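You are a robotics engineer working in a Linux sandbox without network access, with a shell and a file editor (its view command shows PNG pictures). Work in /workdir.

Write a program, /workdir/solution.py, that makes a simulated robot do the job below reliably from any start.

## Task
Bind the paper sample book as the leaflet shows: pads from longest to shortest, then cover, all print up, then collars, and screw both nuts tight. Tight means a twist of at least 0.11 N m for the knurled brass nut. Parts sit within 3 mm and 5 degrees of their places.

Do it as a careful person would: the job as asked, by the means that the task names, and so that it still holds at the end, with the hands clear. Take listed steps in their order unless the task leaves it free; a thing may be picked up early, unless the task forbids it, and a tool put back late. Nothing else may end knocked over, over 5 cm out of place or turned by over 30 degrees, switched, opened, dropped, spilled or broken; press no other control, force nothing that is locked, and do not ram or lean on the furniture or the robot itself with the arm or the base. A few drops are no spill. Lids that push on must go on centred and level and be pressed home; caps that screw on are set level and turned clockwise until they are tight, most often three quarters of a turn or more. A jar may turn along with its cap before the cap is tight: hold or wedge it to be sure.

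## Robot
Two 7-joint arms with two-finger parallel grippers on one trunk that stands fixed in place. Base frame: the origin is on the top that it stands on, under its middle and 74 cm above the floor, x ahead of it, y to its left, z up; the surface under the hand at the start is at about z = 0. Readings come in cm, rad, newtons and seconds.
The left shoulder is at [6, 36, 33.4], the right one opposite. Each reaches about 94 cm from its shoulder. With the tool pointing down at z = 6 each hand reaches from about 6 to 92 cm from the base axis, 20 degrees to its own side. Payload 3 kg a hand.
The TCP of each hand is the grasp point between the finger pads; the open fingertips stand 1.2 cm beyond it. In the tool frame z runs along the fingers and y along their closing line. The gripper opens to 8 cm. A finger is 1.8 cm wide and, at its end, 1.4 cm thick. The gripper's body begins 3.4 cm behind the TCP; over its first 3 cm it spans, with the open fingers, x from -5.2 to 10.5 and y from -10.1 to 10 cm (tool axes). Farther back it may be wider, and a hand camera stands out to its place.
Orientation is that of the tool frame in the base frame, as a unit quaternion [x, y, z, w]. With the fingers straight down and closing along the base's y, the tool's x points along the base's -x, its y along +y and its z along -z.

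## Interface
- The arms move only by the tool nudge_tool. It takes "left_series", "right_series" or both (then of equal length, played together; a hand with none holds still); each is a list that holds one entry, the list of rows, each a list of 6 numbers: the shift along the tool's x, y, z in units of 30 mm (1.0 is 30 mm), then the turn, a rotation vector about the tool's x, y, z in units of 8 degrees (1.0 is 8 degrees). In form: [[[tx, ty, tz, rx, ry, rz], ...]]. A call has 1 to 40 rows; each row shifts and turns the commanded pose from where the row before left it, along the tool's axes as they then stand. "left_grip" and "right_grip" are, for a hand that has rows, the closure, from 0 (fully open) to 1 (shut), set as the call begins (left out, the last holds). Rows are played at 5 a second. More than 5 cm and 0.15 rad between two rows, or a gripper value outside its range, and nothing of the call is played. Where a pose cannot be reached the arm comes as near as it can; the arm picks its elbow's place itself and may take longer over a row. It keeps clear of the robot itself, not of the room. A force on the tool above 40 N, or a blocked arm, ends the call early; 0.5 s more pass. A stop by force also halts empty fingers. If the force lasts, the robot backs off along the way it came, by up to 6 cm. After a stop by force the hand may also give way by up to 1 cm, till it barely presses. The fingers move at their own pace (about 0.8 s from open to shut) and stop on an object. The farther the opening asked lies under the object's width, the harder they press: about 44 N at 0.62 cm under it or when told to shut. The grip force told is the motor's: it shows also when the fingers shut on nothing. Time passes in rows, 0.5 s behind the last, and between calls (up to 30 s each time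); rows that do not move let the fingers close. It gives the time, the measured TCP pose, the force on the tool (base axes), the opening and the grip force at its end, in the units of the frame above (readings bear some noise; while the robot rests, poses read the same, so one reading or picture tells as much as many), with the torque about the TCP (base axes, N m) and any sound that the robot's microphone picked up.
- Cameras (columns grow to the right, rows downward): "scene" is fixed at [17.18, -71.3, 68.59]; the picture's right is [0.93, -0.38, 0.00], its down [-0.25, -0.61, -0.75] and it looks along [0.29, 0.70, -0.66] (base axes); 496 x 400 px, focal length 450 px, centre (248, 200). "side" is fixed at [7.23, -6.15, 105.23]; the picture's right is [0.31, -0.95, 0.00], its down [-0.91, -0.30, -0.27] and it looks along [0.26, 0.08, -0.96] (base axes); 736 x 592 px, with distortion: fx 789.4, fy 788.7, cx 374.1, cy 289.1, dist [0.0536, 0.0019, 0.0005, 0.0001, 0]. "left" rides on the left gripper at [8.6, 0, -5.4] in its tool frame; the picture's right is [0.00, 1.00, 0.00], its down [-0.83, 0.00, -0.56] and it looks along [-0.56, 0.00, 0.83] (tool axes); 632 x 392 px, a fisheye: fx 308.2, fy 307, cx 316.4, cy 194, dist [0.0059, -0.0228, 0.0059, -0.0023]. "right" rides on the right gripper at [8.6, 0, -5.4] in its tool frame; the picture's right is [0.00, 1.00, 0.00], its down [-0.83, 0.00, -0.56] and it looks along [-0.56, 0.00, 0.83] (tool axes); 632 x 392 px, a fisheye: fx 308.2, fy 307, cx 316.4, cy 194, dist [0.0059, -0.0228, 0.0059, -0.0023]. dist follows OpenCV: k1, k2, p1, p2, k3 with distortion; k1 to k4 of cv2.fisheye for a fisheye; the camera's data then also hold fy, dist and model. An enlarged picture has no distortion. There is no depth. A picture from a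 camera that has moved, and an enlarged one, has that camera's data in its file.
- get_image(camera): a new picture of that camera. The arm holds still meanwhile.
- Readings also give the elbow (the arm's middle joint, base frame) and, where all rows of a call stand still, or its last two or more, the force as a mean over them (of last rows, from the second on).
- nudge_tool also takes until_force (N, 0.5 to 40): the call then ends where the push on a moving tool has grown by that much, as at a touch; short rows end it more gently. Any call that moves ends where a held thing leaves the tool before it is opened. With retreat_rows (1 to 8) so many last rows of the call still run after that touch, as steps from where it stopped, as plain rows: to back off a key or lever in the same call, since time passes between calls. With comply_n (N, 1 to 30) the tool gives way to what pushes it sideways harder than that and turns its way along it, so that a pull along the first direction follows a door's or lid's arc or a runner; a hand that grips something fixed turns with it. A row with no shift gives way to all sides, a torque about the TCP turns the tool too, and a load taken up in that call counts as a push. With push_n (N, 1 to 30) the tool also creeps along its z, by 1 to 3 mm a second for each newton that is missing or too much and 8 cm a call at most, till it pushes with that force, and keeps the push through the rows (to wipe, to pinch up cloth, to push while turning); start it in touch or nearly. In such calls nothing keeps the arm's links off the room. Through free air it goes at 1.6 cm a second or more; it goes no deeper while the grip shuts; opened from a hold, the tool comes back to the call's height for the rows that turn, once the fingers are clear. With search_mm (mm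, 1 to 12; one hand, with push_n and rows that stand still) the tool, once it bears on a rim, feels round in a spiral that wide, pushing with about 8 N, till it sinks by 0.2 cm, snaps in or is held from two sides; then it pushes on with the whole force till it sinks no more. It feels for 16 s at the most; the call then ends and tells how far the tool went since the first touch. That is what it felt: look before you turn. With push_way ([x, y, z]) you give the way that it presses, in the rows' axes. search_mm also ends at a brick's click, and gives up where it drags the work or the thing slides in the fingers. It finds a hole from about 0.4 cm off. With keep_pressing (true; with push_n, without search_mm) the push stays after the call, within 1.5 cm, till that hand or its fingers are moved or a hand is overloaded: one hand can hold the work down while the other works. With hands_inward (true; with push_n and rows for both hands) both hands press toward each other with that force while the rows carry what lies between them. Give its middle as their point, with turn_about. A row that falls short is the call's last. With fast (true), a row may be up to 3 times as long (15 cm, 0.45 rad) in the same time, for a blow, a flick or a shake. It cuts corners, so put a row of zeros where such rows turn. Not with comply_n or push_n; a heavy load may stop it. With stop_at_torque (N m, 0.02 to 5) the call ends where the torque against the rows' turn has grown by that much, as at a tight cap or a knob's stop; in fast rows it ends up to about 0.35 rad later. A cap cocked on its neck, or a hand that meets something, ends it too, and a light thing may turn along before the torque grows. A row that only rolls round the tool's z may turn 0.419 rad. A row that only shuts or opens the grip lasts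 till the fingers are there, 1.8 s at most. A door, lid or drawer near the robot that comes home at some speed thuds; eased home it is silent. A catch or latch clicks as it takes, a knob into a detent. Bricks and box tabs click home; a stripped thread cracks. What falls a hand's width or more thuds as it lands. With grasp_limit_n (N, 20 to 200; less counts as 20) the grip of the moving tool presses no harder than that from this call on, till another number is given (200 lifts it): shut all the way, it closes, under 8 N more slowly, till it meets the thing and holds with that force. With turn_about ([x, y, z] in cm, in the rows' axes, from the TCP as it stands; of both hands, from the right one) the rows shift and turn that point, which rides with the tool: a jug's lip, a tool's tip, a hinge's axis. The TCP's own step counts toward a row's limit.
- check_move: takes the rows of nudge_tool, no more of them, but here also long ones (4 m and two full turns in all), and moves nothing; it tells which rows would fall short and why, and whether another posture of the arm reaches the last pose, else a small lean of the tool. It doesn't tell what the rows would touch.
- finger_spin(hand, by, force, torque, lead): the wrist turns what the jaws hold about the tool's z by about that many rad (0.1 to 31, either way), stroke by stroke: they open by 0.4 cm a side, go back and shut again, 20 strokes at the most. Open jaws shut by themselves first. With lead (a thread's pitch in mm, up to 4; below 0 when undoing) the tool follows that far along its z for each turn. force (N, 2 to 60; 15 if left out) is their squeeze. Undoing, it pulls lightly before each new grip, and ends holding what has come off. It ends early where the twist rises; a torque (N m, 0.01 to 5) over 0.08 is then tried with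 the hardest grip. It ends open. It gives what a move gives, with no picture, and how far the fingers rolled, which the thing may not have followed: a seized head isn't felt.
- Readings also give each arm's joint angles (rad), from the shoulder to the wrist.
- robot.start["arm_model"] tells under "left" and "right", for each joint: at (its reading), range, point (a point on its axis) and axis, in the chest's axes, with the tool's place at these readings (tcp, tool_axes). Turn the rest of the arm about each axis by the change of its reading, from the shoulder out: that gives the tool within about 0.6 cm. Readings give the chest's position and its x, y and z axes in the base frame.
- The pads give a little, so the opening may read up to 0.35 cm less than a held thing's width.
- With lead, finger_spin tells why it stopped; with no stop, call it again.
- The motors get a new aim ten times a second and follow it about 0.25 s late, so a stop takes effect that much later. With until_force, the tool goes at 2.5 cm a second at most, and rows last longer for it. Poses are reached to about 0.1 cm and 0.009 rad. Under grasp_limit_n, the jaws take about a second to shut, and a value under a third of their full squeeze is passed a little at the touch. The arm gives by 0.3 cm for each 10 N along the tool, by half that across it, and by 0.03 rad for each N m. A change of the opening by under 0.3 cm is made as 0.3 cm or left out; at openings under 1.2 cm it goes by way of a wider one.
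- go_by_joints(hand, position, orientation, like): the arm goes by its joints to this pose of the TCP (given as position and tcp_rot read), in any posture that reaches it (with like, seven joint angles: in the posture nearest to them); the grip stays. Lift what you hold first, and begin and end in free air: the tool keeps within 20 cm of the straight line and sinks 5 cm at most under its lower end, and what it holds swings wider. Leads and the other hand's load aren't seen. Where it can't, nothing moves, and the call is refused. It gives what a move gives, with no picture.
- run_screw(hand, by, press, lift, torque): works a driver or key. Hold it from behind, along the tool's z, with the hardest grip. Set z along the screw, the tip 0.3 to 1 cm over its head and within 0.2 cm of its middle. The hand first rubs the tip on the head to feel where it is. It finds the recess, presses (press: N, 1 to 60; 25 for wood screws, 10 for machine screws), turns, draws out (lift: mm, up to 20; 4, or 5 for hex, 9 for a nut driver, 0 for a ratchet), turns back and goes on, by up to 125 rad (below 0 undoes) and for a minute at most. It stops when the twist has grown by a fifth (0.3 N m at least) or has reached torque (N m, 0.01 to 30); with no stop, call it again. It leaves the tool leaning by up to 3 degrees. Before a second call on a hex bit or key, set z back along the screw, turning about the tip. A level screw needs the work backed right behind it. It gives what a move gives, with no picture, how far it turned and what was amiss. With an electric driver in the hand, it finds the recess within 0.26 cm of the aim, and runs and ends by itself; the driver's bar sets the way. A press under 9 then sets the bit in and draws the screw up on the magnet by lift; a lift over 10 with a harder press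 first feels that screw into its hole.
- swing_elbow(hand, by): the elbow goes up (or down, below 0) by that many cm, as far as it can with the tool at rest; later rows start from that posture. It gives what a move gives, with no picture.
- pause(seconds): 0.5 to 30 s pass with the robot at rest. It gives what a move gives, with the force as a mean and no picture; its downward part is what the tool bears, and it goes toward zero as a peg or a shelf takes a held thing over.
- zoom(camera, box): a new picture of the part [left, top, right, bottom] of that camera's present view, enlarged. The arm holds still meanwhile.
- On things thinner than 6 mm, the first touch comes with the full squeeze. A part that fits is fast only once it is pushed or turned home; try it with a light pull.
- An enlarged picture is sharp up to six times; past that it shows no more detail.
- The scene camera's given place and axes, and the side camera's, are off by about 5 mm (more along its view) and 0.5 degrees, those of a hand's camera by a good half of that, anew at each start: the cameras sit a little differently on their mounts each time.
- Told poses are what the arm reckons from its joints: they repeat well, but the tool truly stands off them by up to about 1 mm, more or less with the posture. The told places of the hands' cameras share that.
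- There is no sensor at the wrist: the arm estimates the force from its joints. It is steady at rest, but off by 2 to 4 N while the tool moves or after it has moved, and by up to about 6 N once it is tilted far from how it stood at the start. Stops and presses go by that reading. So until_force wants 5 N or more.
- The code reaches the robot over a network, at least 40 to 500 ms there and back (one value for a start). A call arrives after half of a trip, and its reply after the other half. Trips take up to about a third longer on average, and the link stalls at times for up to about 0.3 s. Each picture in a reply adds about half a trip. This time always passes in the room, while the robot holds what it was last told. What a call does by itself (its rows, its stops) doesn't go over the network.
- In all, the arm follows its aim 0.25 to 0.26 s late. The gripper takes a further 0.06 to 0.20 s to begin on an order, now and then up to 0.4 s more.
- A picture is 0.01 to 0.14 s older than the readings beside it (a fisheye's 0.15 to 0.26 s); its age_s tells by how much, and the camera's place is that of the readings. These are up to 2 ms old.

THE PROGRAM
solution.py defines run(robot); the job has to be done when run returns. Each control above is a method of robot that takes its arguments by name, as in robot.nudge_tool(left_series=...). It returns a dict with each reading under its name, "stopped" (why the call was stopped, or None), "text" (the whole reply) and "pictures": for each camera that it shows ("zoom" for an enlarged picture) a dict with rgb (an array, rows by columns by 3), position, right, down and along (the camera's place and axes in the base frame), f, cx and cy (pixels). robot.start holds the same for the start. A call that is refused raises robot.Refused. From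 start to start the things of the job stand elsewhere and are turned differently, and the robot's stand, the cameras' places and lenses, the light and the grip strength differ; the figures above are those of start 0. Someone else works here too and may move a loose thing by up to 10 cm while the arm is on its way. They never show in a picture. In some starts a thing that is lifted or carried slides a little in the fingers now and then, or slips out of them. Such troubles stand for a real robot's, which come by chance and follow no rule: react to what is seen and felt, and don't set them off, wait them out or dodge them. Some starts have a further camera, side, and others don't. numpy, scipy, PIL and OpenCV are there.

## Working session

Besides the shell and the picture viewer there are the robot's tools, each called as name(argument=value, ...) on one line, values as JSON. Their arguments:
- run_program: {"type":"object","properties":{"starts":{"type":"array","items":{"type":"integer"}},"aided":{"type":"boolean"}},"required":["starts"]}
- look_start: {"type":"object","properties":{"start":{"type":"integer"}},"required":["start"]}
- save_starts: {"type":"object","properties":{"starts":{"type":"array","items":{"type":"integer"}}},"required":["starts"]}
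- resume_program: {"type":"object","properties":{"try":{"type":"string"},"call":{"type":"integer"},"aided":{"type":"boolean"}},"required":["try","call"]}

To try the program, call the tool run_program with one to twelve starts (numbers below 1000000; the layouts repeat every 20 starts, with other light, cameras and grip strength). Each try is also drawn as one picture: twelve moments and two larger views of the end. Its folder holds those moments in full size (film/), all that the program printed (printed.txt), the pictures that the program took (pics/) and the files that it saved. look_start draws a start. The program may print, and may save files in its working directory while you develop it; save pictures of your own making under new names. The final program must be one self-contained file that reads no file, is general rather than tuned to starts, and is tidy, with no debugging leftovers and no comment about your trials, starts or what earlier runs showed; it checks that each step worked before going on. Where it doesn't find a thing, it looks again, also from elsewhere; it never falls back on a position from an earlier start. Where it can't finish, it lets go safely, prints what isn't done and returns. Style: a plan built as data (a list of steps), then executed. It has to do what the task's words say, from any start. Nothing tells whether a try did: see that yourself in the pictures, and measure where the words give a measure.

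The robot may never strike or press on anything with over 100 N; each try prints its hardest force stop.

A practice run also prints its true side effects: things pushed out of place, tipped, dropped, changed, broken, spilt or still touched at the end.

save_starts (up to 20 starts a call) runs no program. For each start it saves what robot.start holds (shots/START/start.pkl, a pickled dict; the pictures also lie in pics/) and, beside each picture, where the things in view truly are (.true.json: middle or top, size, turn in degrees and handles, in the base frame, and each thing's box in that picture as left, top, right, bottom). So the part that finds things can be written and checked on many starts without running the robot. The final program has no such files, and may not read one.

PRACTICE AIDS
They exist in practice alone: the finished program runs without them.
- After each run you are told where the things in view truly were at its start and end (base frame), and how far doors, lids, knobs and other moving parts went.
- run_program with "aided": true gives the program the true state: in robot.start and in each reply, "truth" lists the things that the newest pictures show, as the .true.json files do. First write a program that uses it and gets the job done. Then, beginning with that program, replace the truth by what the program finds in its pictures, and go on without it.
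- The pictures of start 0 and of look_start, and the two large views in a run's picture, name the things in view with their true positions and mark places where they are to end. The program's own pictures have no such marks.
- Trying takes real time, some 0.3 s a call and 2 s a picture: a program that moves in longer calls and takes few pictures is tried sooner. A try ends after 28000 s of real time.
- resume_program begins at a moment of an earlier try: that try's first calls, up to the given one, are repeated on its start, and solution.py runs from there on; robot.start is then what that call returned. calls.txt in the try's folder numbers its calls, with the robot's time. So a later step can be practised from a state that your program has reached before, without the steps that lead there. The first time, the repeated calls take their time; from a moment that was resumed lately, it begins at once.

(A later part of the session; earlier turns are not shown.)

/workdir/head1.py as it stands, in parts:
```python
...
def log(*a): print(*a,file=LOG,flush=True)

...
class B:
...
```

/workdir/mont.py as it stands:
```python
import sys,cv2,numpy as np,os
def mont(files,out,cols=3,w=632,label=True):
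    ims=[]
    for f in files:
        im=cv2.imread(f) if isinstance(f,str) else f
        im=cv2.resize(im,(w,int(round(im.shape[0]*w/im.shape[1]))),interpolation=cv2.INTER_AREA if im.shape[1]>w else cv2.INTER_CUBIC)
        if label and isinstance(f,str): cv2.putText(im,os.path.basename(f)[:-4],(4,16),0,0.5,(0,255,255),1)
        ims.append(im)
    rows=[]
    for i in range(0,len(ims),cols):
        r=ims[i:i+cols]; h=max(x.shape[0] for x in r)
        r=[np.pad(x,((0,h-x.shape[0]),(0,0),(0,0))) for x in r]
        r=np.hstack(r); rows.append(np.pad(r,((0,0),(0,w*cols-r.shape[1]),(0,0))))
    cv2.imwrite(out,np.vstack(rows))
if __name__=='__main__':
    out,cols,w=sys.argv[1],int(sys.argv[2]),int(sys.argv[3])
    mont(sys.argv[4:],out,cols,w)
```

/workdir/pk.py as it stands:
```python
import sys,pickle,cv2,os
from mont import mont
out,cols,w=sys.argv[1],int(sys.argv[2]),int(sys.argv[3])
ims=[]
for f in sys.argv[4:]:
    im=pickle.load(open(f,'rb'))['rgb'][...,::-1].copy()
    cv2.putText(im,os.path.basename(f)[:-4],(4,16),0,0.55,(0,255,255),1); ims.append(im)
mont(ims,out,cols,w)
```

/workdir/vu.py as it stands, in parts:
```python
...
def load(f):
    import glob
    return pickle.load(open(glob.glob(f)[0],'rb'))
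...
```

View /workdir/v/m.png

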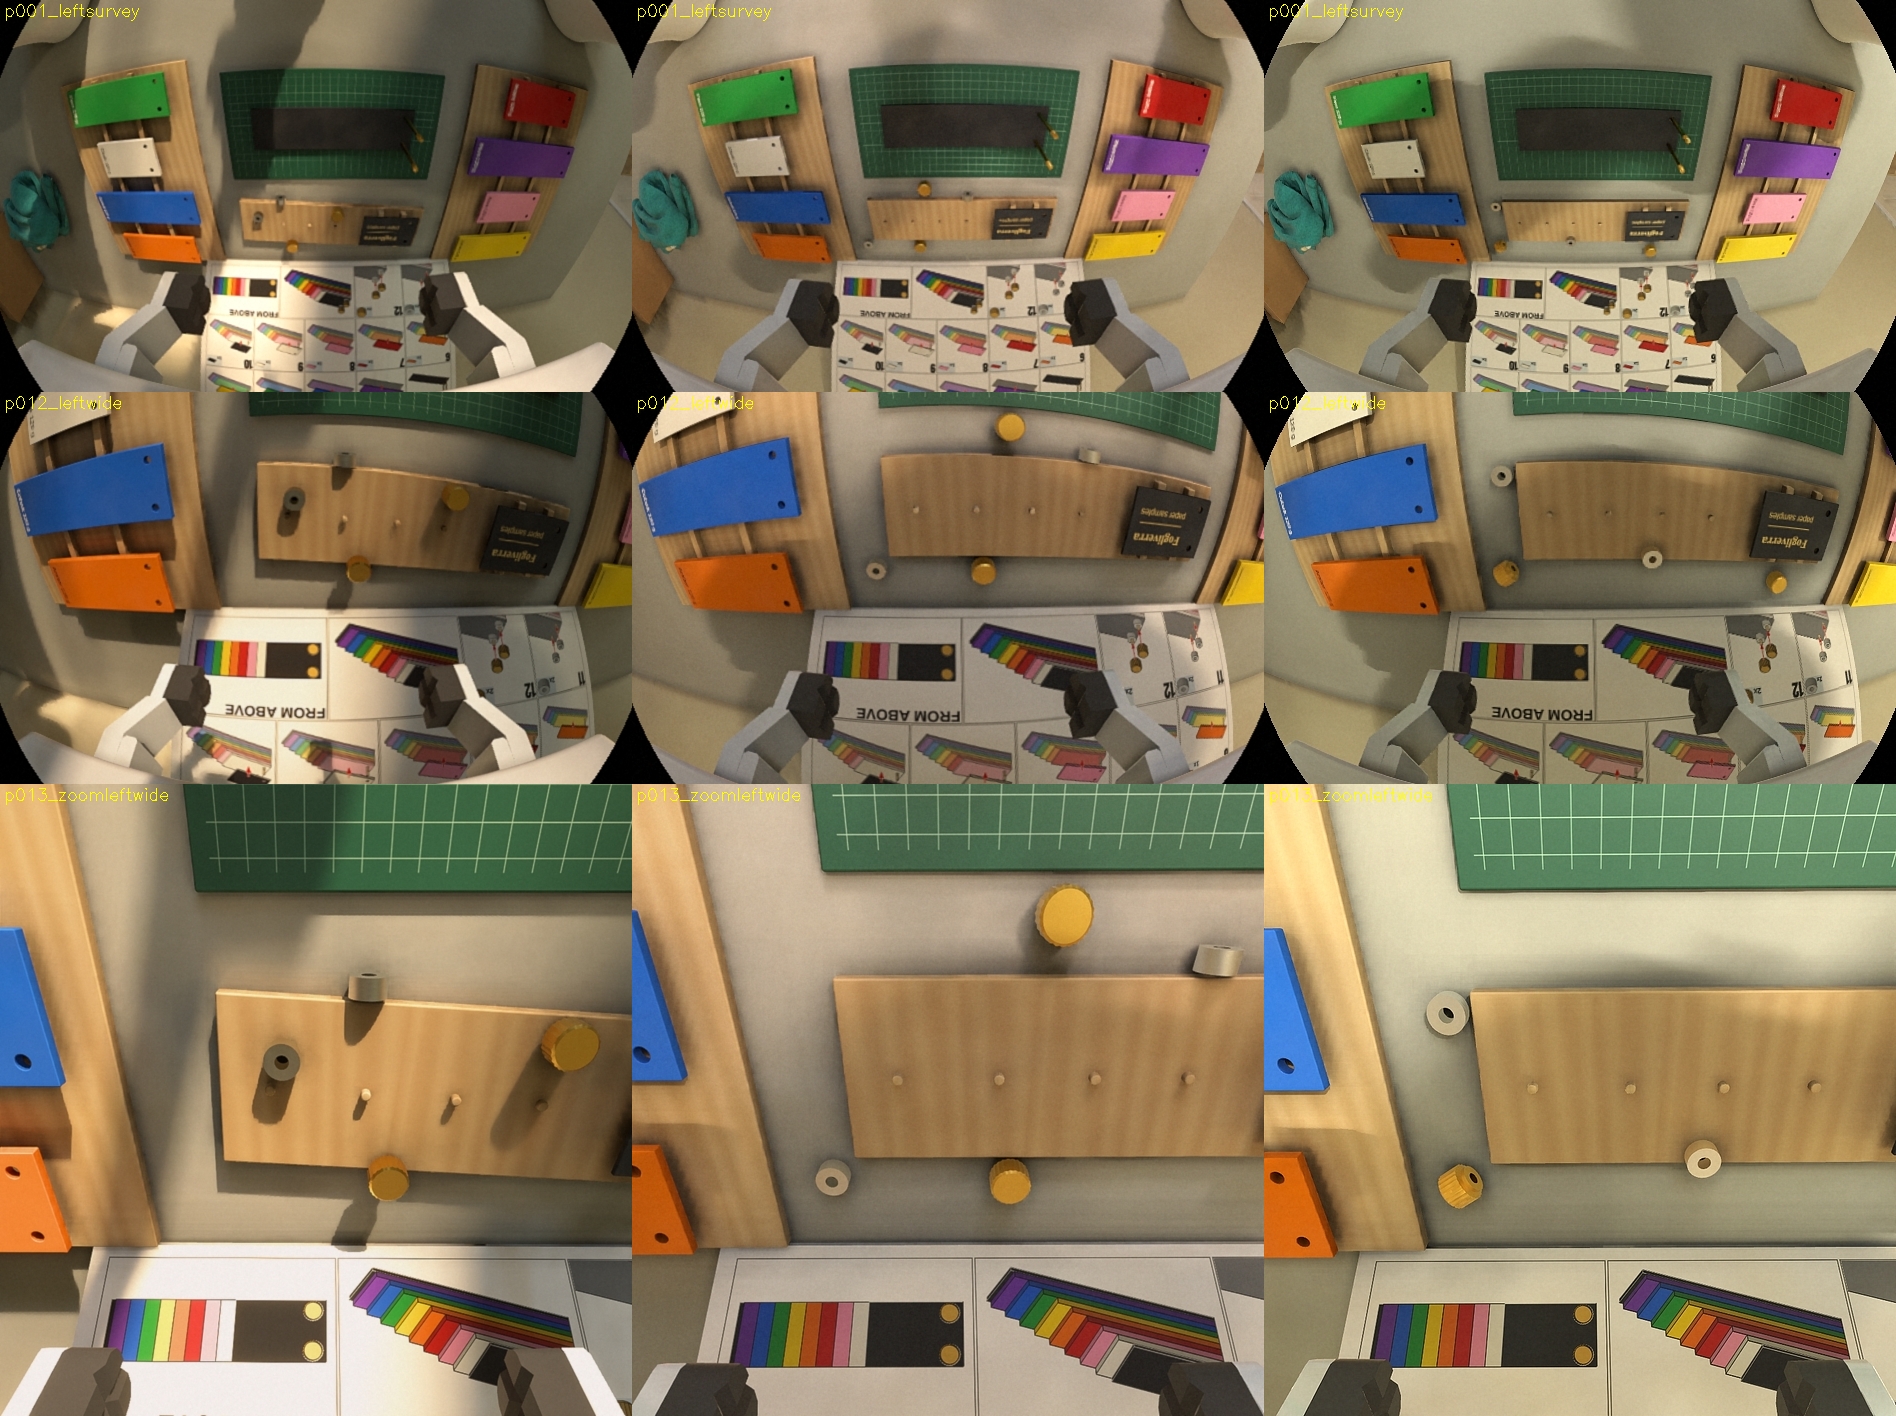

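```bash
cd /workdir && python3 - <<'EOF'
from vu import *
c=load('runs/005_start22/p002*'); print({k:v for k,v in c.items() if k not in('rgb','truth0','state')})
c=load('runs/005_start22/p003*'); print({k:v for k,v in c.items() if k not in('rgb','truth0','state')})
print(c['state'].keys())
EOF
python3 pk.py v/m.png 5 380 runs/005_start{22,23,32}/p0{03,05,07,09,11}*
```

```text
{'position': array([29.59, 14.44, 20.85]), 'right': array([ 1.    , -0.0019, -0.0017]), 'down': array([-6.000e-04, -8.279e-01,  5.608e-01]), 'along': array([-0.0024, -0.5608, -0.8279]), 'f': 308.2, 'cx': 316.4, 'cy': 194.0, 'fy': 307.0, 'dist': array([ 0.0059, -0.0228,  0.0059, -0.0023]), 'model': 'fisheye', 'age_s': 0.215}
{'position': array([29.57, 14.44, 20.85]), 'right': array([ 1.0e+00, -7.0e-04, -1.5e-03]), 'down': array([ 3.000e-04, -8.280e-01,  5.607e-01]), 'along': array([-0.0016, -0.5607, -0.828 ]), 'f': 1016.2, 'cx': 321.5, 'cy': 704.9, 'age_s': 0.214}
dict_keys(['stopped', 'clock', 'left_position', 'left_tcp_rot', 'left_force', 'left_moment', 'left_opening', 'left_gripper_force', 'left_joint angles', 'left_elbow', 'right_position', 'right_tcp_rot', 'right_force', 'right_moment', 'right_opening', 'right_gripper_force', 'right_joint angles', 'right_elbow', "left joints allow a turn about the tool's z of", 'chest position', 'chest axes', 'truth'])
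```

View /workdir/v/m.png

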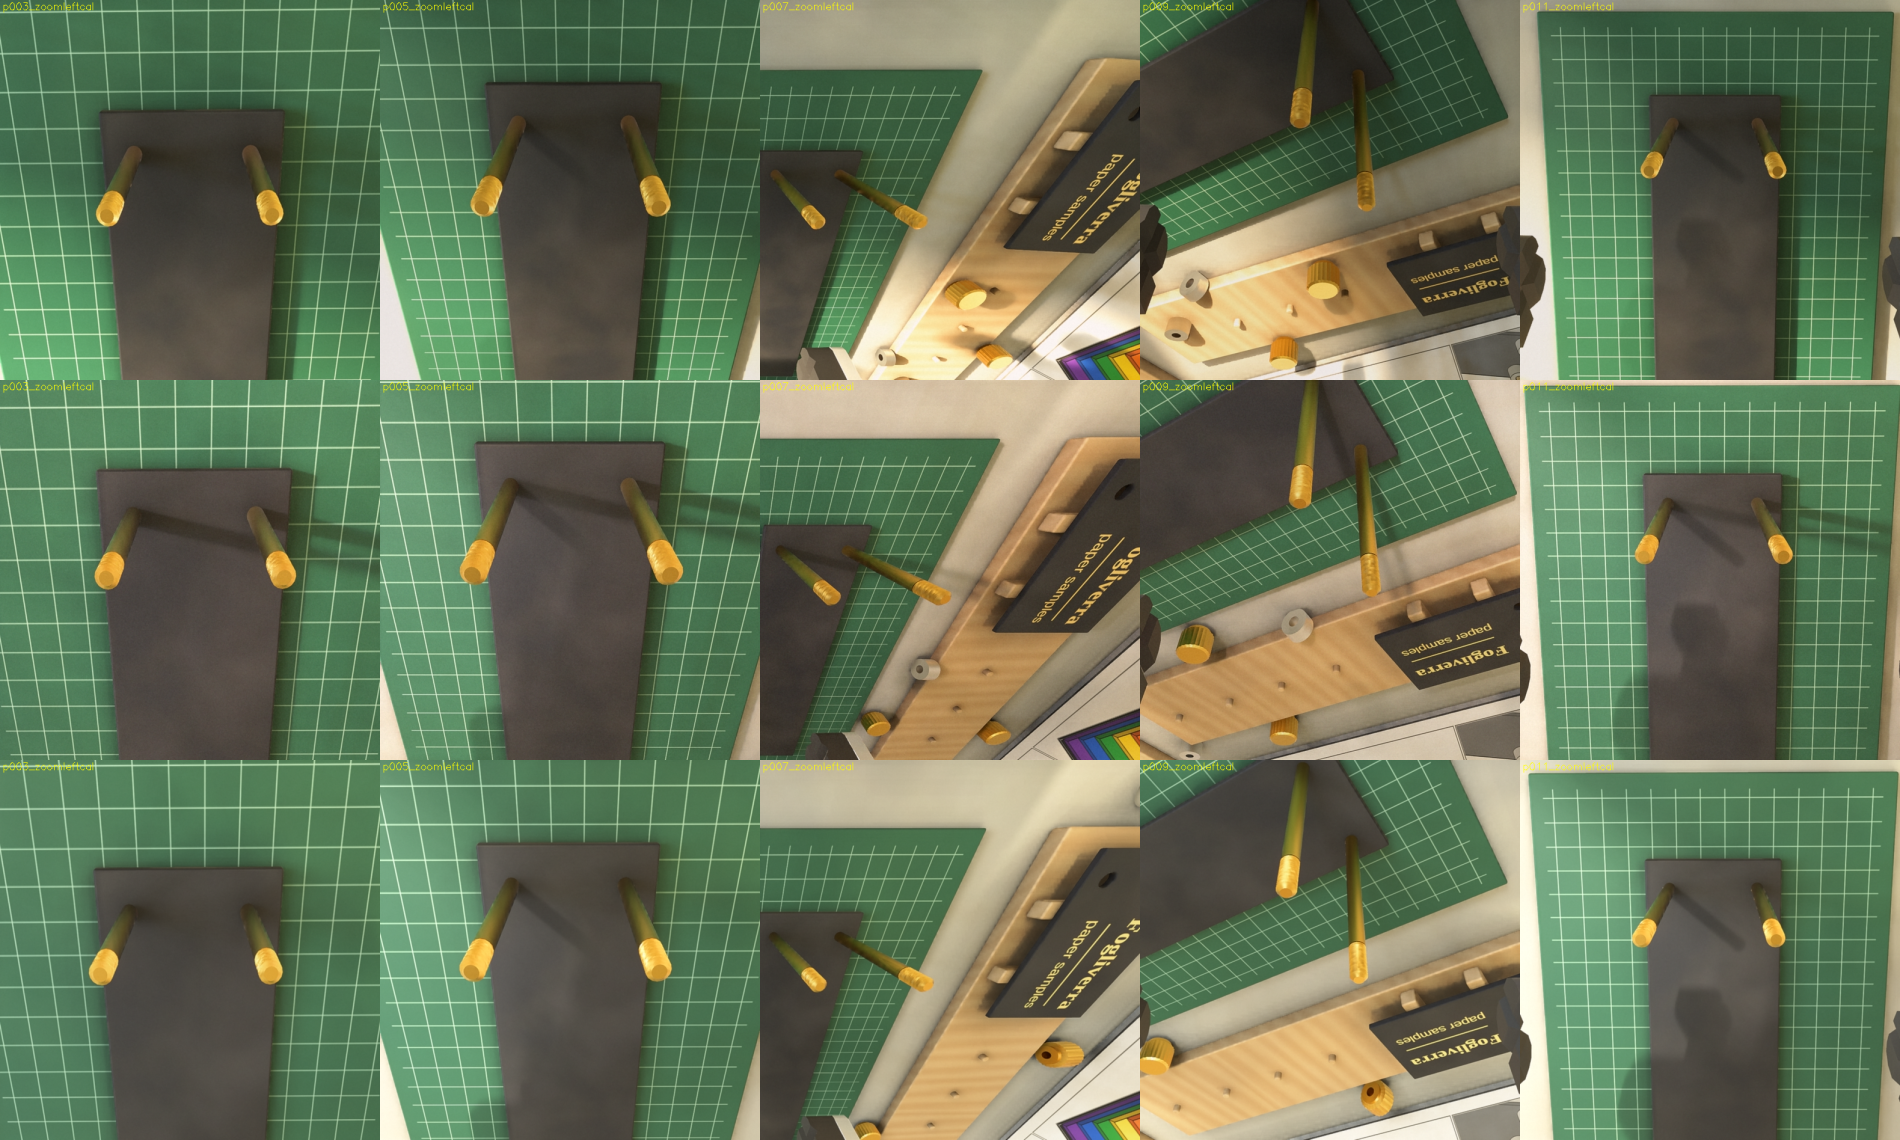

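```bash
mkdir -p /workdir/src && cd /workdir && cat > src/a_geometry.py <<'EOF'
"""Bind the paper sample book: stack pads and cover on the posts, add the collars, screw the nuts tight.

All lengths are in cm. Everything is located with the hand cameras, by fitting edge models of
the known parts to the pictures. The left hand assembles; the right hand steadies the book and
fetches what the left cannot reach.
"""
import itertools
from collections import namedtuple
from functools import cached_property

import cv2
import numpy as np
from scipy.spatial.transform import Rotation

X, Y, Z = np.eye(3)


# ---------------------------------------------------------------------------------- geometry

def turn(axis, degrees):
    return Rotation.from_rotvec(np.radians(degrees) * np.asarray(axis, float)).as_matrix()


def rotvec(R):
    return Rotation.from_matrix(R).as_rotvec()


def unit(v):
    return v / np.maximum(np.linalg.norm(v, axis=-1, keepdims=True), 1e-9)


def angle_between(a, b):
    return np.degrees(np.arccos(np.clip(unit(a) @ unit(b), -1, 1)))


def heading(v):
    return np.degrees(np.arctan2(v[1], v[0]))


def wrap(degrees, middle=0.0):
    return (degrees - middle + 180) % 360 - 180 + middle


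def aligning(a, b):
    """The smallest rotation that turns direction a into direction b."""
    return turn(unit(np.cross(a, b) + 1e-7 * Y), angle_between(a, b))


def pointing_down(yaw, pitch=0.0):
    """Tool axes. At yaw 0 the camera is toward -x; pitch leans the wrist away from the camera."""
    return turn(Z, yaw) @ np.diag([-1.0, 1.0, -1.0]) @ turn(Y, pitch)


class Pose:
    def __init__(self, p=(0, 0, 0), R=np.eye(3)):
        self.p, self.R = np.array(p, float), np.array(R, float)

    def __matmul__(self, other):
        if isinstance(other, Pose):
            return Pose(self @ other.p, self.R @ other.R)
        return np.asarray(other, float) @ self.R.T + self.p

    @property
    def inverse(self):
        return Pose(-self.R.T @ self.p, self.R.T)

    @property
    def yaw(self):
        return heading(self.R[:, 0])

    @property
    def tilt(self):
        return angle_between(self.R[:, 2], Z)

    def shifted(self, by):
        return Pose(self.p + by, self.R)

    def at_height(self, z):
        return Pose([self.p[0], self.p[1], z], self.R)

    def turned(self, R, about):
        return Pose(about + R @ (self.p - about), R @ self.R)


def level(p, yaw):
    return Pose(p, turn(Z, yaw))


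EOF
cat > src/b_shapes.py <<'EOF'
# ------------------------------------------------------------------------------------ shapes
# A shape lists, in its own frame, points on the edges that an eye may see, with their directions.

def segment(a, b, spacing):
    a, b = np.array(a, float), np.array(b, float)
    n = max(1, round(np.linalg.norm(b - a) / spacing))
    points = a + (b - a) * ((np.arange(n) + 0.5) / n)[:, None]
    return np.hstack([points, np.tile(unit(b - a), (n, 1))])


def circle(centre, radius, n):
    t = (np.arange(n) + 0.5) * 2 * np.pi / n
    c, s, o = np.cos(t), np.sin(t), np.zeros(n)
    return np.column_stack([centre[0] + radius * c, centre[1] + radius * s, centre[2] + o, -s, c, o])


class Shape:
    def visible_edges(self, eye):
        edges = self.edges(eye)
        steps = np.array([0.06, 0.12, 0.2, 0.3, 0.45, 0.65, 0.9, 1.3, 1.8])[:, None, None]
        sight = edges[:, :3] + steps * unit(eye - edges[:, :3])
        return edges[~self.contains(sight).any(axis=0)]


class Slab(Shape):
    """A box about its middle, long along x, with through holes."""

    def __init__(self, length, width, thickness, holes=()):
        self.half = np.array([length, width, thickness]) / 2
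        self.holes = np.array(holes, float).reshape(-1, 2)
        a, b, c = self.half
        corners = [(a, b), (-a, b), (-a, -b), (a, -b), (a, b)]
        spacing = max(0.3, (length + width) / 80)
        parts = [segment((*p, z), (*q, z), spacing) for z in (c, -c) for p, q in zip(corners, corners[1:])]
        parts += [circle((*h, z), HOLE_RADIUS, 20) for z in (c, -c) for h in self.holes]
        self.outline = np.vstack(parts)

    def edges(self, eye):
        return self.outline

    def contains(self, points):
        inside = (np.abs(points) < self.half - 0.008).all(axis=-1)
        for hole in self.holes:
            inside &= np.linalg.norm(points[..., :2] - hole, axis=-1) > HOLE_RADIUS + 0.008
        return inside


class Turned(Shape):
    """A solid of revolution about z, from a rising (z, radius) profile, bored from below."""

    def __init__(self, profile, bore=0.0, bore_top=-np.inf):
        self.z, self.r = np.array(profile, float).T
        self.bore, self.bore_top = bore, bore_top
        self.half = np.array([self.r.max(), self.r.max(), np.ptp(self.z) / 2])
        rings = list(profile) + [(z, bore) for z in self.z[[0, -1]] if z <= bore_top]
        self.rings = np.vstack([circle((0, 0, z), r, int(12 + 28 * r)) for z, r in rings])

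    def edges(self, eye):
        parts = [self.rings]
        for z0, z1, r0, r1 in zip(self.z, self.z[1:], self.r, self.r[1:]):
            if r0 == r1 and np.hypot(*eye[:2]) > r0:
                half_angle = np.arccos(r0 / np.hypot(*eye[:2]))
                for t in np.arctan2(eye[1], eye[0]) + np.array([-half_angle, half_angle]):
                    x, y = r0 * np.cos(t), r0 * np.sin(t)
                    parts.append(segment((x, y, z0), (x, y, z1), 0.12))
        return np.vstack(parts)

    def contains(self, points):
        r, z = np.linalg.norm(points[..., :2], axis=-1), points[..., 2]
        bored = (r < self.bore + 0.008) & (z < self.bore_top + 0.01)
        return (r < np.interp(z, self.z, self.r) - 0.008) & (z > self.z[0]) & (z < self.z[-1]) & ~bored


class Group(Shape):
    def __init__(self, *members):
        self.members = [(shape, np.array(offset, float)) for shape, offset in members]

    def edges(self, eye):
        return np.vstack([s.edges(eye - o) + np.r_[o, 0, 0, 0] for s, o in self.members])

    def contains(self, points):
        return np.any([s.contains(points - o) for s, o in self.members], axis=0)


EOF
cat > src/d_vision.py <<'EOF'
# ------------------------------------------------------------------------------------ vision

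Match = namedtuple("Match", "pose score")


class View:
    """A picture with its camera. `free` marks the pixels that the hand itself does not cover."""

    def __init__(self, rgb, camera, focal, centre, dist=None):
        self.rgb, self.camera, self.focal, self.centre, self.dist = rgb, camera, focal, centre, dist
        self.free = np.ones(rgb.shape[:2], np.uint8)

    def project(self, points):
        d = (np.asarray(points, float) - self.camera.p) @ self.camera.R
        if self.dist is None:
            return self.centre + self.focal * d[..., :2] / np.maximum(d[..., 2:], 0.05)
        theta = np.arctan2(np.linalg.norm(d[..., :2], axis=-1, keepdims=True), d[..., 2:])
        theta = np.minimum(theta, 1.4)
        bent = theta * (1 + sum(k * theta ** (2 * i + 2) for i, k in enumerate(self.dist)))
        return self.centre + self.focal * bent * unit(d[..., :2])

    def scale_at(self, point):
        """Pixels per cm."""
        across = self.project(point + 0.1 * self.camera.R[:, :2].T) - self.project(point)
        return 10 * np.linalg.norm(across, axis=1).min()

    def point_at(self, pixel, z):
        ray = self.camera.R @ np.append((pixel - self.centre) / self.focal, 1)
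        return self.camera.p + ray * (z - self.camera.p[2]) / ray[2]

    @staticmethod
    def sample(image, pixels):
        grid = np.asarray(pixels, np.float32).reshape(len(pixels), -1, 2)
        values = cv2.remap(image, grid[..., 0], grid[..., 1], cv2.INTER_LINEAR)
        return values.reshape(np.shape(pixels)[:-1] + image.shape[2:])

    def sees(self, points):
        return self.sample(self.free, self.project(points)) > 0

    def cover(self, corners):
        """Mark what lies within the outline of these points as hidden."""
        outline = cv2.convexHull(np.clip(self.project(corners), -4000, 4000).astype(np.int32))
        cv2.fillConvexPoly(self.free, outline, 0)

    def from_above(self, middle, size, scale):
        """The same sight as a camera that looks straight down would have it, at so many pixels per cm."""
        camera = Pose(self.camera.p, np.diag([1.0, -1.0, -1.0]))
        width, height = (np.array(size) * scale).astype(int)
        centre = np.array([width, height]) / 2 - scale * ((middle - camera.p) @ camera.R)[:2]
        u, v = np.meshgrid(np.arange(width) - width / 2, np.arange(height) - height / 2)
        pixels = self.project(middle + (u[..., None] * X - v[..., None] * Y) / scale)
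        blur = 0.4 * self.scale_at(middle) / scale
        rgb = cv2.GaussianBlur(self.rgb, (0, 0), blur) if blur > 0.5 else self.rgb
        view = View(self.sample(rgb, pixels), camera, np.full(2, scale * (camera.p[2] - middle[2])), centre)
        view.free = self.sample(self.free, pixels)
        return view

    @cached_property
    def edge_field(self):
        """Squared colour gradient, as a vector at twice its angle so that the sign drops out."""
        image = cv2.GaussianBlur(np.log(self.rgb.astype(np.float32) + 20), (0, 0), 0.9)
        grey = image.mean(axis=2, keepdims=True)
        image = grey + 1.6 * (image - grey)
        gx, gy = (cv2.Sobel(image, cv2.CV_32F, *d, scale=1 / 8) for d in ((1, 0), (0, 1)))
        field = np.dstack([(gx * gx - gy * gy).sum(axis=2), 2 * (gx * gy).sum(axis=2)])
        return field * cv2.erode(self.free, np.ones((7, 7), np.uint8))[..., None]

    @cached_property
    def faint(self):
        """The gradient of an edge that is just worth noticing."""
        strength = np.sqrt(np.linalg.norm(self.edge_field, axis=2))
        return max(0.012, 2.5 * np.median(strength[strength > 0]))

    def drawn(self, shape, pose):
        """The shape's visible edge points, their pixels and their normals in the picture."""
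        edges = shape.visible_edges(pose.inverse @ self.camera.p)
        edges = edges[self.sees(pose @ edges[:, :3])]
        points = pose @ edges[:, :3]
        pixels = self.project(points)
        along = unit(self.project(points + 0.02 * edges[:, 3:] @ pose.R.T) - pixels)
        return points, pixels, along[:, ::-1] * [1, -1]

    def nearest_edges(self, pixels, normals, reach):
        """Offsets along the normals to the likeliest edges within reach pixels, and how clear they are."""
        offsets = np.linspace(-reach, reach, 2 * int(reach + 1) + 1)
        field = self.sample(self.edge_field, pixels[:, None] + offsets[:, None] * normals[:, None])
        strength = np.sqrt(np.maximum(0, (field * doubled(normals)[:, None]).sum(axis=2)))
        before, here, after = strength[:, :-2], strength[:, 1:-1], strength[:, 2:]
        clarity = here ** 2 / (here ** 2 + self.faint ** 2) * ((here >= before) & (here > after))
        best = (clarity * here ** 0.25 * np.exp(-1.5 * (offsets[1:-1] / reach) ** 2)).argmax(axis=1)
        at = np.arange(len(pixels)), best
        vertex = 0.5 * (before[at] - after[at]) / np.minimum(before[at] - 2 * here[at] + after[at], -1e-9)
        return offsets[best + 1] + np.clip(vertex, -0.5, 0.5) * (offsets[1] - offsets[0]), clarity[at]


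def doubled(normals):
    return np.column_stack([normals[:, 0] ** 2 - normals[:, 1] ** 2, 2 * normals[:, 0] * normals[:, 1]])


def fit(views, shape, pose, freedom, reach, axes=np.eye(3)):
    """Move the shape onto the edges in the views.

    freedom: the expected error of the given pose along (cm) and about (degrees) the axes.
    reach: how far (cm) to look for edges at first. The score is the share of edges confirmed.
    """
    stiffness = 1 / np.r_[freedom[:3], np.radians(freedom[3:])] ** 2
    scales = [view.scale_at(pose.p) for view in views]
    moved, score = np.zeros(6), 0.0
    for width in np.repeat(np.geomspace(max(reach, 0.07), 0.07, 4), 3):
        normal, gradient, confirmed = np.diag(stiffness), -stiffness * moved, []
        for view, scale in zip(views, scales):
            points, pixels, normals = view.drawn(shape, pose)
            if len(points) < 12:
                continue
            span = max(width * scale, 2.5)
            offsets, clarity = view.nearest_edges(pixels, normals, span)
            motions = [a for a in axes.T] + [np.cross(a, points - pose.p) for a in axes.T]
            J = np.column_stack([((view.project(points + 1e-3 * m) - pixels) * normals).sum(axis=1) * 1e3
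                                 for m in motions])
            weights = clarity / (1 + (2.5 * offsets / span) ** 2) / (0.5 * span) ** 2
            normal, gradient = normal + J.T @ (weights[:, None] * J), gradient + J.T @ (weights * offsets)
            confirmed.append(clarity * np.exp(-0.5 * (offsets / max(0.035 * scale, 1.0)) ** 2))
        if not confirmed:
            return Match(pose, 0.0)
        step = np.linalg.solve(normal, gradient)
        moved += step
        pose = Pose(pose.p + axes @ step[:3], Rotation.from_rotvec(axes @ step[3:]).as_matrix() @ pose.R)
        score = np.concatenate(confirmed).mean()
    return Match(pose, score)


def sweep(view, shape, poses, slack=1.0, bonus=None):
    """Slide the shape, in each of the poses, over a view from above; gives the best score and pose index by pixel."""
    field = view.edge_field / (np.linalg.norm(view.edge_field, axis=2, keepdims=True) + view.faint ** 2)
    field = cv2.GaussianBlur(field, (0, 0), slack)
    scores = []
    for pose in poses:
        edges = shape.visible_edges(pose.inverse @ view.camera.p)
        points = pose @ edges[:, :3]
        pixels = view.project(points)
        normals = unit(view.project(points + 0.02 * edges[:, 3:] @ pose.R.T) - pixels)[:, ::-1] * [1, -1]
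        offsets = np.round(pixels - view.project(pose.p)).astype(int)
        half = np.abs(offsets).max()
        kernel = np.zeros((2 * half + 1, 2 * half + 1, 2), np.float32)
        np.add.at(kernel, (offsets[:, 1] + half, offsets[:, 0] + half), doubled(normals) / len(edges))
        score = sum(cv2.filter2D(field[..., i], -1, kernel[..., i], borderType=cv2.BORDER_CONSTANT) for i in (0, 1))
        if bonus is not None:
            body = np.zeros(kernel.shape[:2], np.float32)
            cv2.fillConvexPoly(body, cv2.convexHull((offsets + half).astype(np.int32)), 1)
            score += cv2.filter2D(bonus, -1, body / body.sum(), borderType=cv2.BORDER_CONSTANT)
        scores.append(score)
    return np.max(scores, axis=0), np.argmax(scores, axis=0)


def search(view, shape, poses, count=1, apart=1.0, **options):
    """The best places of the shape in a view from above; the poses give its heights and turns."""
    score, index = sweep(view, shape, poses, **options)
    found = []
    for _ in range(count):
        v, u = np.unravel_index(score.argmax(), score.shape)
        pose = poses[index[v, u]]
        found.append(Match(Pose(view.point_at(np.array([u, v]), pose.p[2]), pose.R), float(score[v, u])))
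        cv2.circle(score, (int(u), int(v)), int(apart * view.scale_at(pose.p)), -9, -1)
    return found


EOF
cat > src/c_things.py <<'EOF'
HOLE_RADIUS = 0.3
POST_SPACING = 3.6
POST = Turned([(-1.25, 0.245), (-0.1, 0.245), (0.0, 0.15)])
POSTS = Group((POST, (0, POST_SPACING / 2, 0)), (POST, (0, -POST_SPACING / 2, 0)))
COLLAR = Turned([(-0.4, 0.75), (0.4, 0.75)], 0.29, 0.4)
NUT = Turned([(-0.72, 0.62), (-0.43, 0.62), (-0.42, 0.87), (0.58, 0.87), (0.72, 0.76)], 0.25, 0.3)
EOF
cat > dev.py <<'EOF'
import glob,pickle,time,sys,os
_src=''.join(open(f).read() for f in sorted(glob.glob('/workdir/src/[a-y]_*.py')))
exec(compile(_src,'src','exec'))
from mont import mont
np.set_printoptions(precision=3,suppress=True,linewidth=200)
def load(f): return pickle.load(open(sorted(glob.glob(f))[0],'rb'))
def mkview(c,mount=None):
    cam=Pose(c['position'],Rotation.from_matrix(np.column_stack([c['right'],c['down'],c['along']])).as_matrix())
    if mount is not None: cam=cam@mount
    v=View(c['rgb'],cam,np.array([c['f'],c.get('fy',c['f'])]),np.array([c['cx'],c['cy']])-0.5,c.get('dist'))
    if c.get('dist') is not None: v.free[c['rgb'].max(axis=2)<6]=0
    return v
def draw(view,items,crop=None,w=None):
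    im=view.rgb[...,::-1].copy(); k=1
    allp=[]
    if crop is not None:
        pts=np.vstack([view.project(p@s.visible_edges(p.inverse@view.camera.p)[:,:3]) for s,p in items])
        c=(pts.min(0)+pts.max(0))/2; h=np.ptp(pts,axis=0).max()/2*crop+2; k=(w or 400)/(2*h)
        M=np.array([[k,0,-k*(c[0]-h)],[0,k,-k*(c[1]-h)]]); im=cv2.warpAffine(im,M,((w or 400),)*2,flags=cv2.INTER_CUBIC)
    else: M=np.array([[1,0,0],[0,1,0.]])
    for (s,p),col in zip(items,itertools.cycle([(255,0,255),(255,255,0),(0,255,255),(0,0,255)])):
        for u in view.drawn(s,p)[1]:
            q=M@np.r_[u,1]; cv2.circle(im,(int(q[0]*16),int(q[1]*16)),14,col,-1,cv2.LINE_AA,4)
    return im
def label(im,t):
    cv2.putText(im,t,(3,14),0,0.45,(0,0,0),3); cv2.putText(im,t,(3,14),0,0.45,(255,255,255),1); return im
def tr(c,n): return [t for t in c['truth0'] if n in t['name']]
EOF
cat > t1.py <<'EOF'
from dev import *
ims=[]
for s in (22,23,30,32,34,37,38,39):
    for k in (3,5,7,9,11):
        c=load(f'runs/005_start{s}/p{k:03d}*'); v=mkview(c)
        b=tr(c,'back')[0]; B=level(b['centre'],b['yaw']+180); tip=Pose(B@[8.8,0,0],B.R).at_height(7.5)
        t0=time.time()
        top=v.from_above(tip.p,(8,8),25)
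        m=search(top,POSTS,[level(tip.p,tip.yaw+a) for a in (-4,0,4)],slack=1.5)[0]
        t1=time.time()
        f=fit([v],POSTS,m.pose,[.5,.5,.5,.2,.2,3],0.2)
        print(s,k,round(m.score,2),round(f.score,2),(f.pose.p-tip.p)@v.camera.R,round(f.pose.yaw-tip.yaw,2),round(t1-t0,2),round(time.time()-t1,2))
        if s in(22,23): ims.append(draw(v,[(POSTS,f.pose)],1.1,380))
mont(ims,'v/m.png',5,380)
EOF
python3 t1.py
```

```text
22 3 0.58 0.9 [-0.032 -0.051  0.187] 0.36 0.13 0.11
22 5 0.47 0.9 [-0.033 -0.093  0.264] 0.12 0.03 0.07
22 7 0.49 0.82 [ 0.03  -0.054  0.243] 0.27 0.04 0.06
22 9 0.45 0.86 [0.154 0.016 0.317] 0.13 0.04 0.07
22 11 0.56 0.89 [ 0.017 -0.068  0.244] 0.06 0.03 0.06
23 3 0.5 0.87 [ 0.072 -0.091 -0.717] 0.24 0.03 0.07
23 5 0.43 0.74 [-0.052 -0.297 -0.467] 4.44 0.03 0.07
23 7 0.39 0.62 [ 0.384 -0.236 -0.185] 1.7 0.03 0.06
23 9 0.41 0.82 [ 0.187 -0.076 -0.579] 0.26 0.04 0.06
23 11 0.46 0.74 [ 0.17  -0.2   -0.281] -4.86 0.03 0.07
30 3 0.63 0.89 [ 0.214  0.126 -0.05 ] 0.23 0.03 0.07
30 5 0.58 0.87 [ 0.2    0.133 -0.053] 0.09 0.04 0.07
30 7 0.52 0.8 [ 0.224  0.159 -0.04 ] 0.28 0.04 0.07
30 9 0.49 0.82 [0.22  0.243 0.063] 0.16 0.03 0.07
30 11 0.6 0.85 [ 0.209  0.072 -0.024] -0.01 0.03 0.07
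32 3 0.6 0.91 [-0.149  0.092 -0.264] 0.46 0.03 0.07
32 5 0.55 0.89 [-0.12   0.086 -0.227] 0.38 0.03 0.06
32 7 0.49 0.8 [-0.094  0.061 -0.192] 0.53 0.04 0.06
32 9 0.46 0.84 [-0.163  0.179 -0.129] 0.38 0.03 0.06
32 11 0.57 0.86 [-0.103  0.045 -0.262] 0.41 0.03 0.06
34 3 0.46 0.9 [ 0.01  -0.476  0.351] -0.23 0.03 0.06
34 5 0.3 0.61 [-0.034 -0.291  0.012] 4.12 0.03 0.07
34 7 0.37 0.66 [-0.471 -0.404 -0.249] -3.37 0.03 0.06
34 9 0.36 0.68 [ 0.145 -0.625 -0.354] -2.9 0.03 0.07
34 11 0.46 0.87 [-0.027 -0.516  0.359] -0.17 0.03 0.06
37 3 0.56 0.88 [-0.114 -0.135 -0.36 ] 0.22 0.03 0.06
37 5 0.5 0.9 [-0.098 -0.095 -0.344] 0.03 0.06 0.14
37 7 0.43 0.8 [-0.116 -0.132 -0.316] 0.16 0.04 0.07
37 9 0.44 0.86 [-0.022 -0.129 -0.301] 0.04 0.06 0.12
37 11 0.52 0.87 [-0.114 -0.181 -0.326] 0.05 0.03 0.06
38 3 0.56 0.83 [ 0.054  0.336 -0.275] 0.19 0.03 0.07
38 5 0.45 0.69 [ 0.128  0.153 -0.052] -4.68 0.03 0.06
38 7 0.43 0.79 [ 0.064  0.307 -0.265] 0.34 0.03 0.06
38 9 0.46 0.8 [ 0.178  0.338 -0.161] 0.28 0.04 0.06
38 11 0.55 0.78 [ 0.05   0.291 -0.253] 0.04 0.03 0.06
39 3 0.57 0.85 [ 0.148 -0.021 -0.498] 0.16 0.03 0.06
39 5 0.45 0.86 [ 0.158  0.003 -0.457] 0.1 0.03 0.06
39 7 0.44 0.78 [ 0.159 -0.012 -0.44 ] 0.31 0.03 0.06
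39 9 0.45 0.82 [ 0.274  0.048 -0.389] 0.26 0.03 0.06
39 11 0.51 0.79 [ 0.164 -0.048 -0.412] 0.06 0.03 0.06
```

View /workdir/v/m.png

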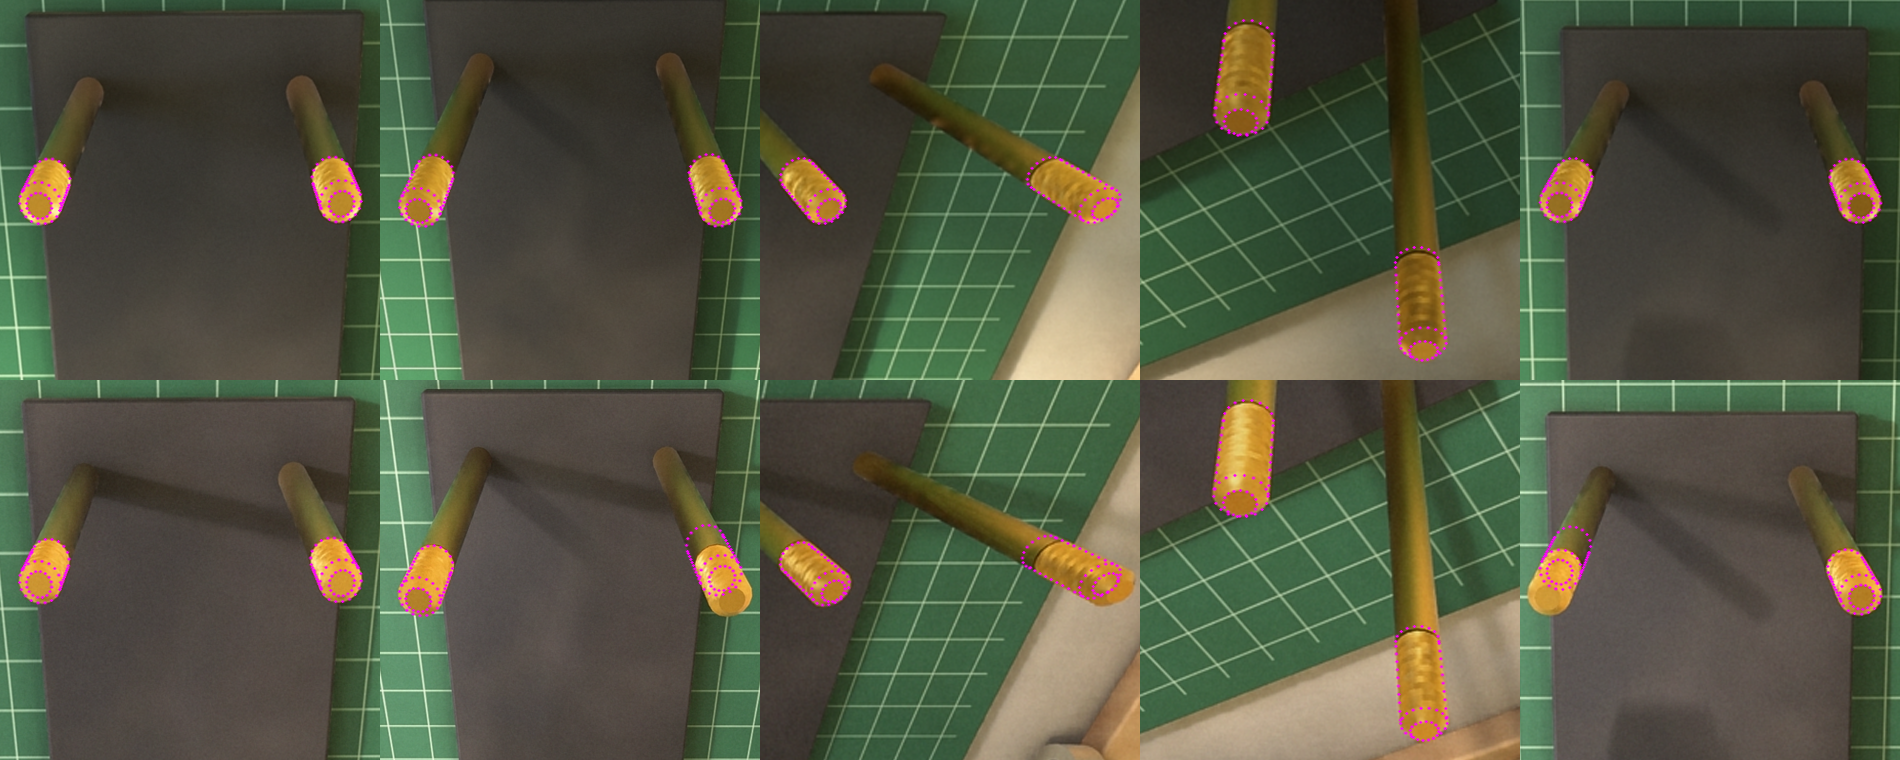

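```bash
cd /workdir && cat > t1.py <<'EOF'
from dev import *
ims=[]; mounts={}
for s in (22,23,30,32,34,37,38,39):
    A=[];y=[]
    for k in (3,5,7,9,11):
        c=load(f'runs/005_start{s}/p{k:03d}*'); v=mkview(c)
        b=tr(c,'back')[0]; B=level(b['centre'],b['yaw']+180); tip=Pose(B@[8.8,0,0],B.R).at_height(7.5)
        top=v.from_above(tip.p,(8,8),25)
        ray=unit(tip.p-v.camera.p)
        ms=search(top,POSTS,[level(tip.p+d*ray,tip.yaw+a) for a in (-3,0,3) for d in np.arange(-1,1.1,.25)],slack=1.2,count=1)
        f=max((fit([v],POSTS,m.pose,[.5,.5,.5,.2,.2,3],0.15) for m in ms),key=lambda m:m.score)
        A.append(np.hstack([v.camera.R,-np.eye(3)[:,:2]])); y.append(tip.p-f.pose.p); print(round(f.score,2),round(f.pose.yaw-tip.yaw,2),end=' | ')
    A=np.vstack(A); y=np.concatenate(y); x=np.linalg.lstsq(A,y,rcond=None)[0]
    print('\n',s,x,(A@x-y).reshape(-1,3).round(2).tolist()); mounts[s]=x[:3]
pickle.dump(mounts,open('mounts.pkl','wb'))
EOF
python3 t1.py
```

```text
0.9 0.35 | 0.9 0.12 | 0.82 0.27 | 0.85 0.15 | 0.89 0.06 | 
 22 [ 0.027 -0.077 -0.323  0.028  0.169] [[-0.03, 0.01, 0.04], [-0.03, 0.0, -0.05], [0.03, -0.02, -0.01], [0.02, 0.01, -0.04], [0.02, -0.01, 0.05]]
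0.88 0.24 | 0.87 0.08 | 0.81 0.18 | 0.82 0.22 | 0.84 0.13 | 
 23 [-0.065  0.012  0.64   0.017  0.11 ] [[-0.01, 0.0, 0.02], [-0.06, 0.02, 0.02], [0.04, -0.03, -0.01], [0.02, 0.01, -0.08], [0.01, -0.0, 0.05]]
0.89 0.23 | 0.87 0.1 | 0.81 0.27 | 0.82 0.16 | 0.85 -0.01 | 
 30 [-0.076 -0.196 -0.004  0.136  0.089] [[0.0, -0.0, 0.0], [-0.01, -0.0, 0.01], [0.01, -0.03, 0.02], [-0.0, -0.0, -0.02], [-0.0, 0.04, 0.01]]
0.91 0.46 | 0.89 0.39 | 0.81 0.52 | 0.84 0.38 | 0.86 0.4 | 
 32 [ 0.266 -0.087  0.223  0.151  0.021] [[-0.03, -0.0, 0.04], [-0.01, -0.02, 0.0], [0.02, -0.01, -0.04], [0.01, 0.01, -0.02], [0.01, 0.03, 0.03]]
0.89 -0.23 | 0.88 -0.3 | 0.8 -0.16 | 0.83 -0.35 | 0.86 -0.17 | 
 34 [ 0.037  0.367 -0.433  0.055  0.137] [[-0.01, -0.0, 0.0], [0.01, 0.03, 0.01], [0.03, -0.06, -0.04], [0.02, 0.01, -0.01], [-0.05, 0.02, 0.05]]
0.88 0.22 | 0.9 0.04 | 0.8 0.16 | 0.86 0.03 | 0.88 0.06 | 
 37 [ 0.088  0.064  0.292 -0.022  0.086] [[-0.0, 0.01, 0.02], [0.01, -0.03, 0.03], [-0.01, -0.02, -0.02], [0.0, 0.0, -0.03], [-0.0, 0.04, 0.02]]
0.83 0.18 | 0.85 0.13 | 0.79 0.33 | 0.8 0.26 | 0.78 0.04 | 
 38 [-0.054 -0.417  0.196  0.003  0.126] [[-0.0, -0.01, 0.02], [-0.0, -0.01, 0.02], [0.0, 0.01, -0.0], [0.01, 0.01, -0.07], [-0.01, 0.01, 0.04]]
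0.85 0.17 | 0.86 0.09 | 0.79 0.29 | 0.82 0.25 | 0.8 0.06 | 
 39 [-0.137 -0.104  0.382  0.019  0.146] [[-0.01, 0.02, 0.03], [0.0, -0.02, 0.0], [-0.0, -0.01, -0.01], [0.0, 0.0, -0.02], [0.01, 0.01, 0.01]]
```

```bash
cd /workdir && cat > t2.py <<'EOF'
from dev import *
import json,collections
D=collections.defaultdict(list)
def add(v,T):
    for t in T:
        n=t['name']
        if 'leaflet' in n: continue
        P=level(t['centre'],t['yaw']); top=t['foot_top_z'][1]; sz=np.array(t['size'])
        if 'back' in n: top=0.7
        g=np.array([[a,b,0] for a in np.linspace(-.35,.35,9) for b in np.linspace(-.35,.35,5)])*sz
        if 'board' in n and 'back' not in n or 'mat' in n:
            g=np.array([[a,b,0] for a in (-.47,.47) for b in np.linspace(-.4,.4,15)])*sz; top=0.8 if 'board' in n else .3
        pts=P@g; pts[:,2]=top
        uv=v.project(pts)
        if (uv<0).any() or (uv[:,0]>630).any() or (uv[:,1]>265).any(): continue
        D[n].append(np.median(v.sample(v.rgb,uv),axis=0))
for s in (22,23,30,32,34,37,38,39):
    c=load(f'runs/005_start{s}/p001*'); add(mkview(c),c['truth0'])
    v=mkview(c); D['table'].append(np.median(v.sample(v.rgb,v.project([[16,y,0] for y in range(-15,15)])),axis=0))
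    bk=tr(c,'back')[0]['centre']
    D['mat'].append(np.median(v.sample(v.rgb,v.project([[bk[0]+a,bk[1]+y,0.3] for y in range(-10,8) for a in(-5,5)])),axis=0))
for s in range(20):
    S=pickle.load(open(f'shots/{s}/start.pkl','rb'))
    for h in ('left','right'):
        add(mkview(S['pictures'][h]),json.load(open(f'shots/{s}/pics/000_{h}.true.json'))['things'])
for n,a in D.items():
    a=np.array(a,float); L=np.log(a+20); ch=np.column_stack([(L[:,0]-L[:,1])/2**.5,(L[:,0]+L[:,1]-2*L[:,2])/6**.5]); 
    print('%-22s'%n,len(a),np.median(a,0).astype(int),'chroma',np.median(ch,0).round(2),'lo',np.percentile(ch,5,0).round(2),'hi',np.percentile(ch,95,0).round(2),'L',np.percentile(L.mean(1),[5,50,95]).round(2))
EOF
python3 t2.py
```

```text
back board with posts  8 [44 42 35] chroma [0.04 0.11] lo [0.01 0.08] hi [0.06 0.13] L [3.92 4.1  4.25]
purple paper pad       8 [121  64 134] chroma [ 0.35 -0.3 ] lo [ 0.33 -0.33] hi [ 0.37 -0.28] L [4.38 4.81 4.89]
blue paper pad         12 [ 32  70 132] chroma [-0.4  -0.64] lo [-0.42 -0.7 ] hi [-0.36 -0.58] L [4.35 4.5  4.72]
green paper pad        8 [ 43 129  48] chroma [-0.59  0.31] lo [-0.64  0.28] hi [-0.57  0.33] L [4.33 4.46 4.56]
yellow paper pad       30 [202 161  17] chroma [0.12 1.36] lo [0.08 1.27] hi [0.16 1.45] L [4.5  4.74 4.94]
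orange paper pad       25 [197  96  14] chroma [0.46 1.25] lo [0.42 1.17] hi [0.49 1.3 ] L [4.36 4.55 4.68]
red paper pad          8 [155  29  18] chroma [0.89 0.69] lo [0.84 0.66] hi [0.91 0.74] L [3.97 4.24 4.35]
pink paper pad         12 [215 131 130] chroma [0.31 0.18] lo [0.26 0.14] hi [0.33 0.21] L [4.92 5.16 5.37]
white paper pad        8 [177 164 135] chroma [0.05 0.17] lo [0.02 0.12] hi [0.07 0.21] L [5.05 5.19 5.32]
front cover            30 [49 45 35] chroma [0.04 0.14] lo [0.   0.09] hi [0.09 0.22] L [4.   4.15 4.37]
steel collar           61 [127 113  86] chroma [0.06 0.21] lo [0.01 0.14] hi [0.13 0.34] L [4.62 4.85 5.18]
knurled brass nut      66 [154 112  45] chroma [0.18 0.74] lo [0.06 0.26] hi [0.23 0.85] L [4.48 4.75 5.02]
left pad board         7 [182 143  93] chroma [0.15 0.37] lo [0.1  0.32] hi [0.17 0.41] L [4.58 5.05 5.14]
table                  8 [164 150 127] chroma [0.05 0.16] lo [0.02 0.12] hi [0.07 0.19] L [4.92 5.12 5.28]
mat                    8 [42 67 45] chroma [-0.24  0.11] lo [-0.3   0.07] hi [-0.2   0.12] L [4.08 4.26 4.53]
right pad board        1 [134 111  70] chroma [0.12 0.37] lo [0.12 0.37] hi [0.12 0.37] L [4.81 4.81 4.81]
cover board            4 [139 114  73] chroma [0.12 0.37] lo [0.09 0.31] hi [0.14 0.39] L [4.67 4.83 4.87]
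```

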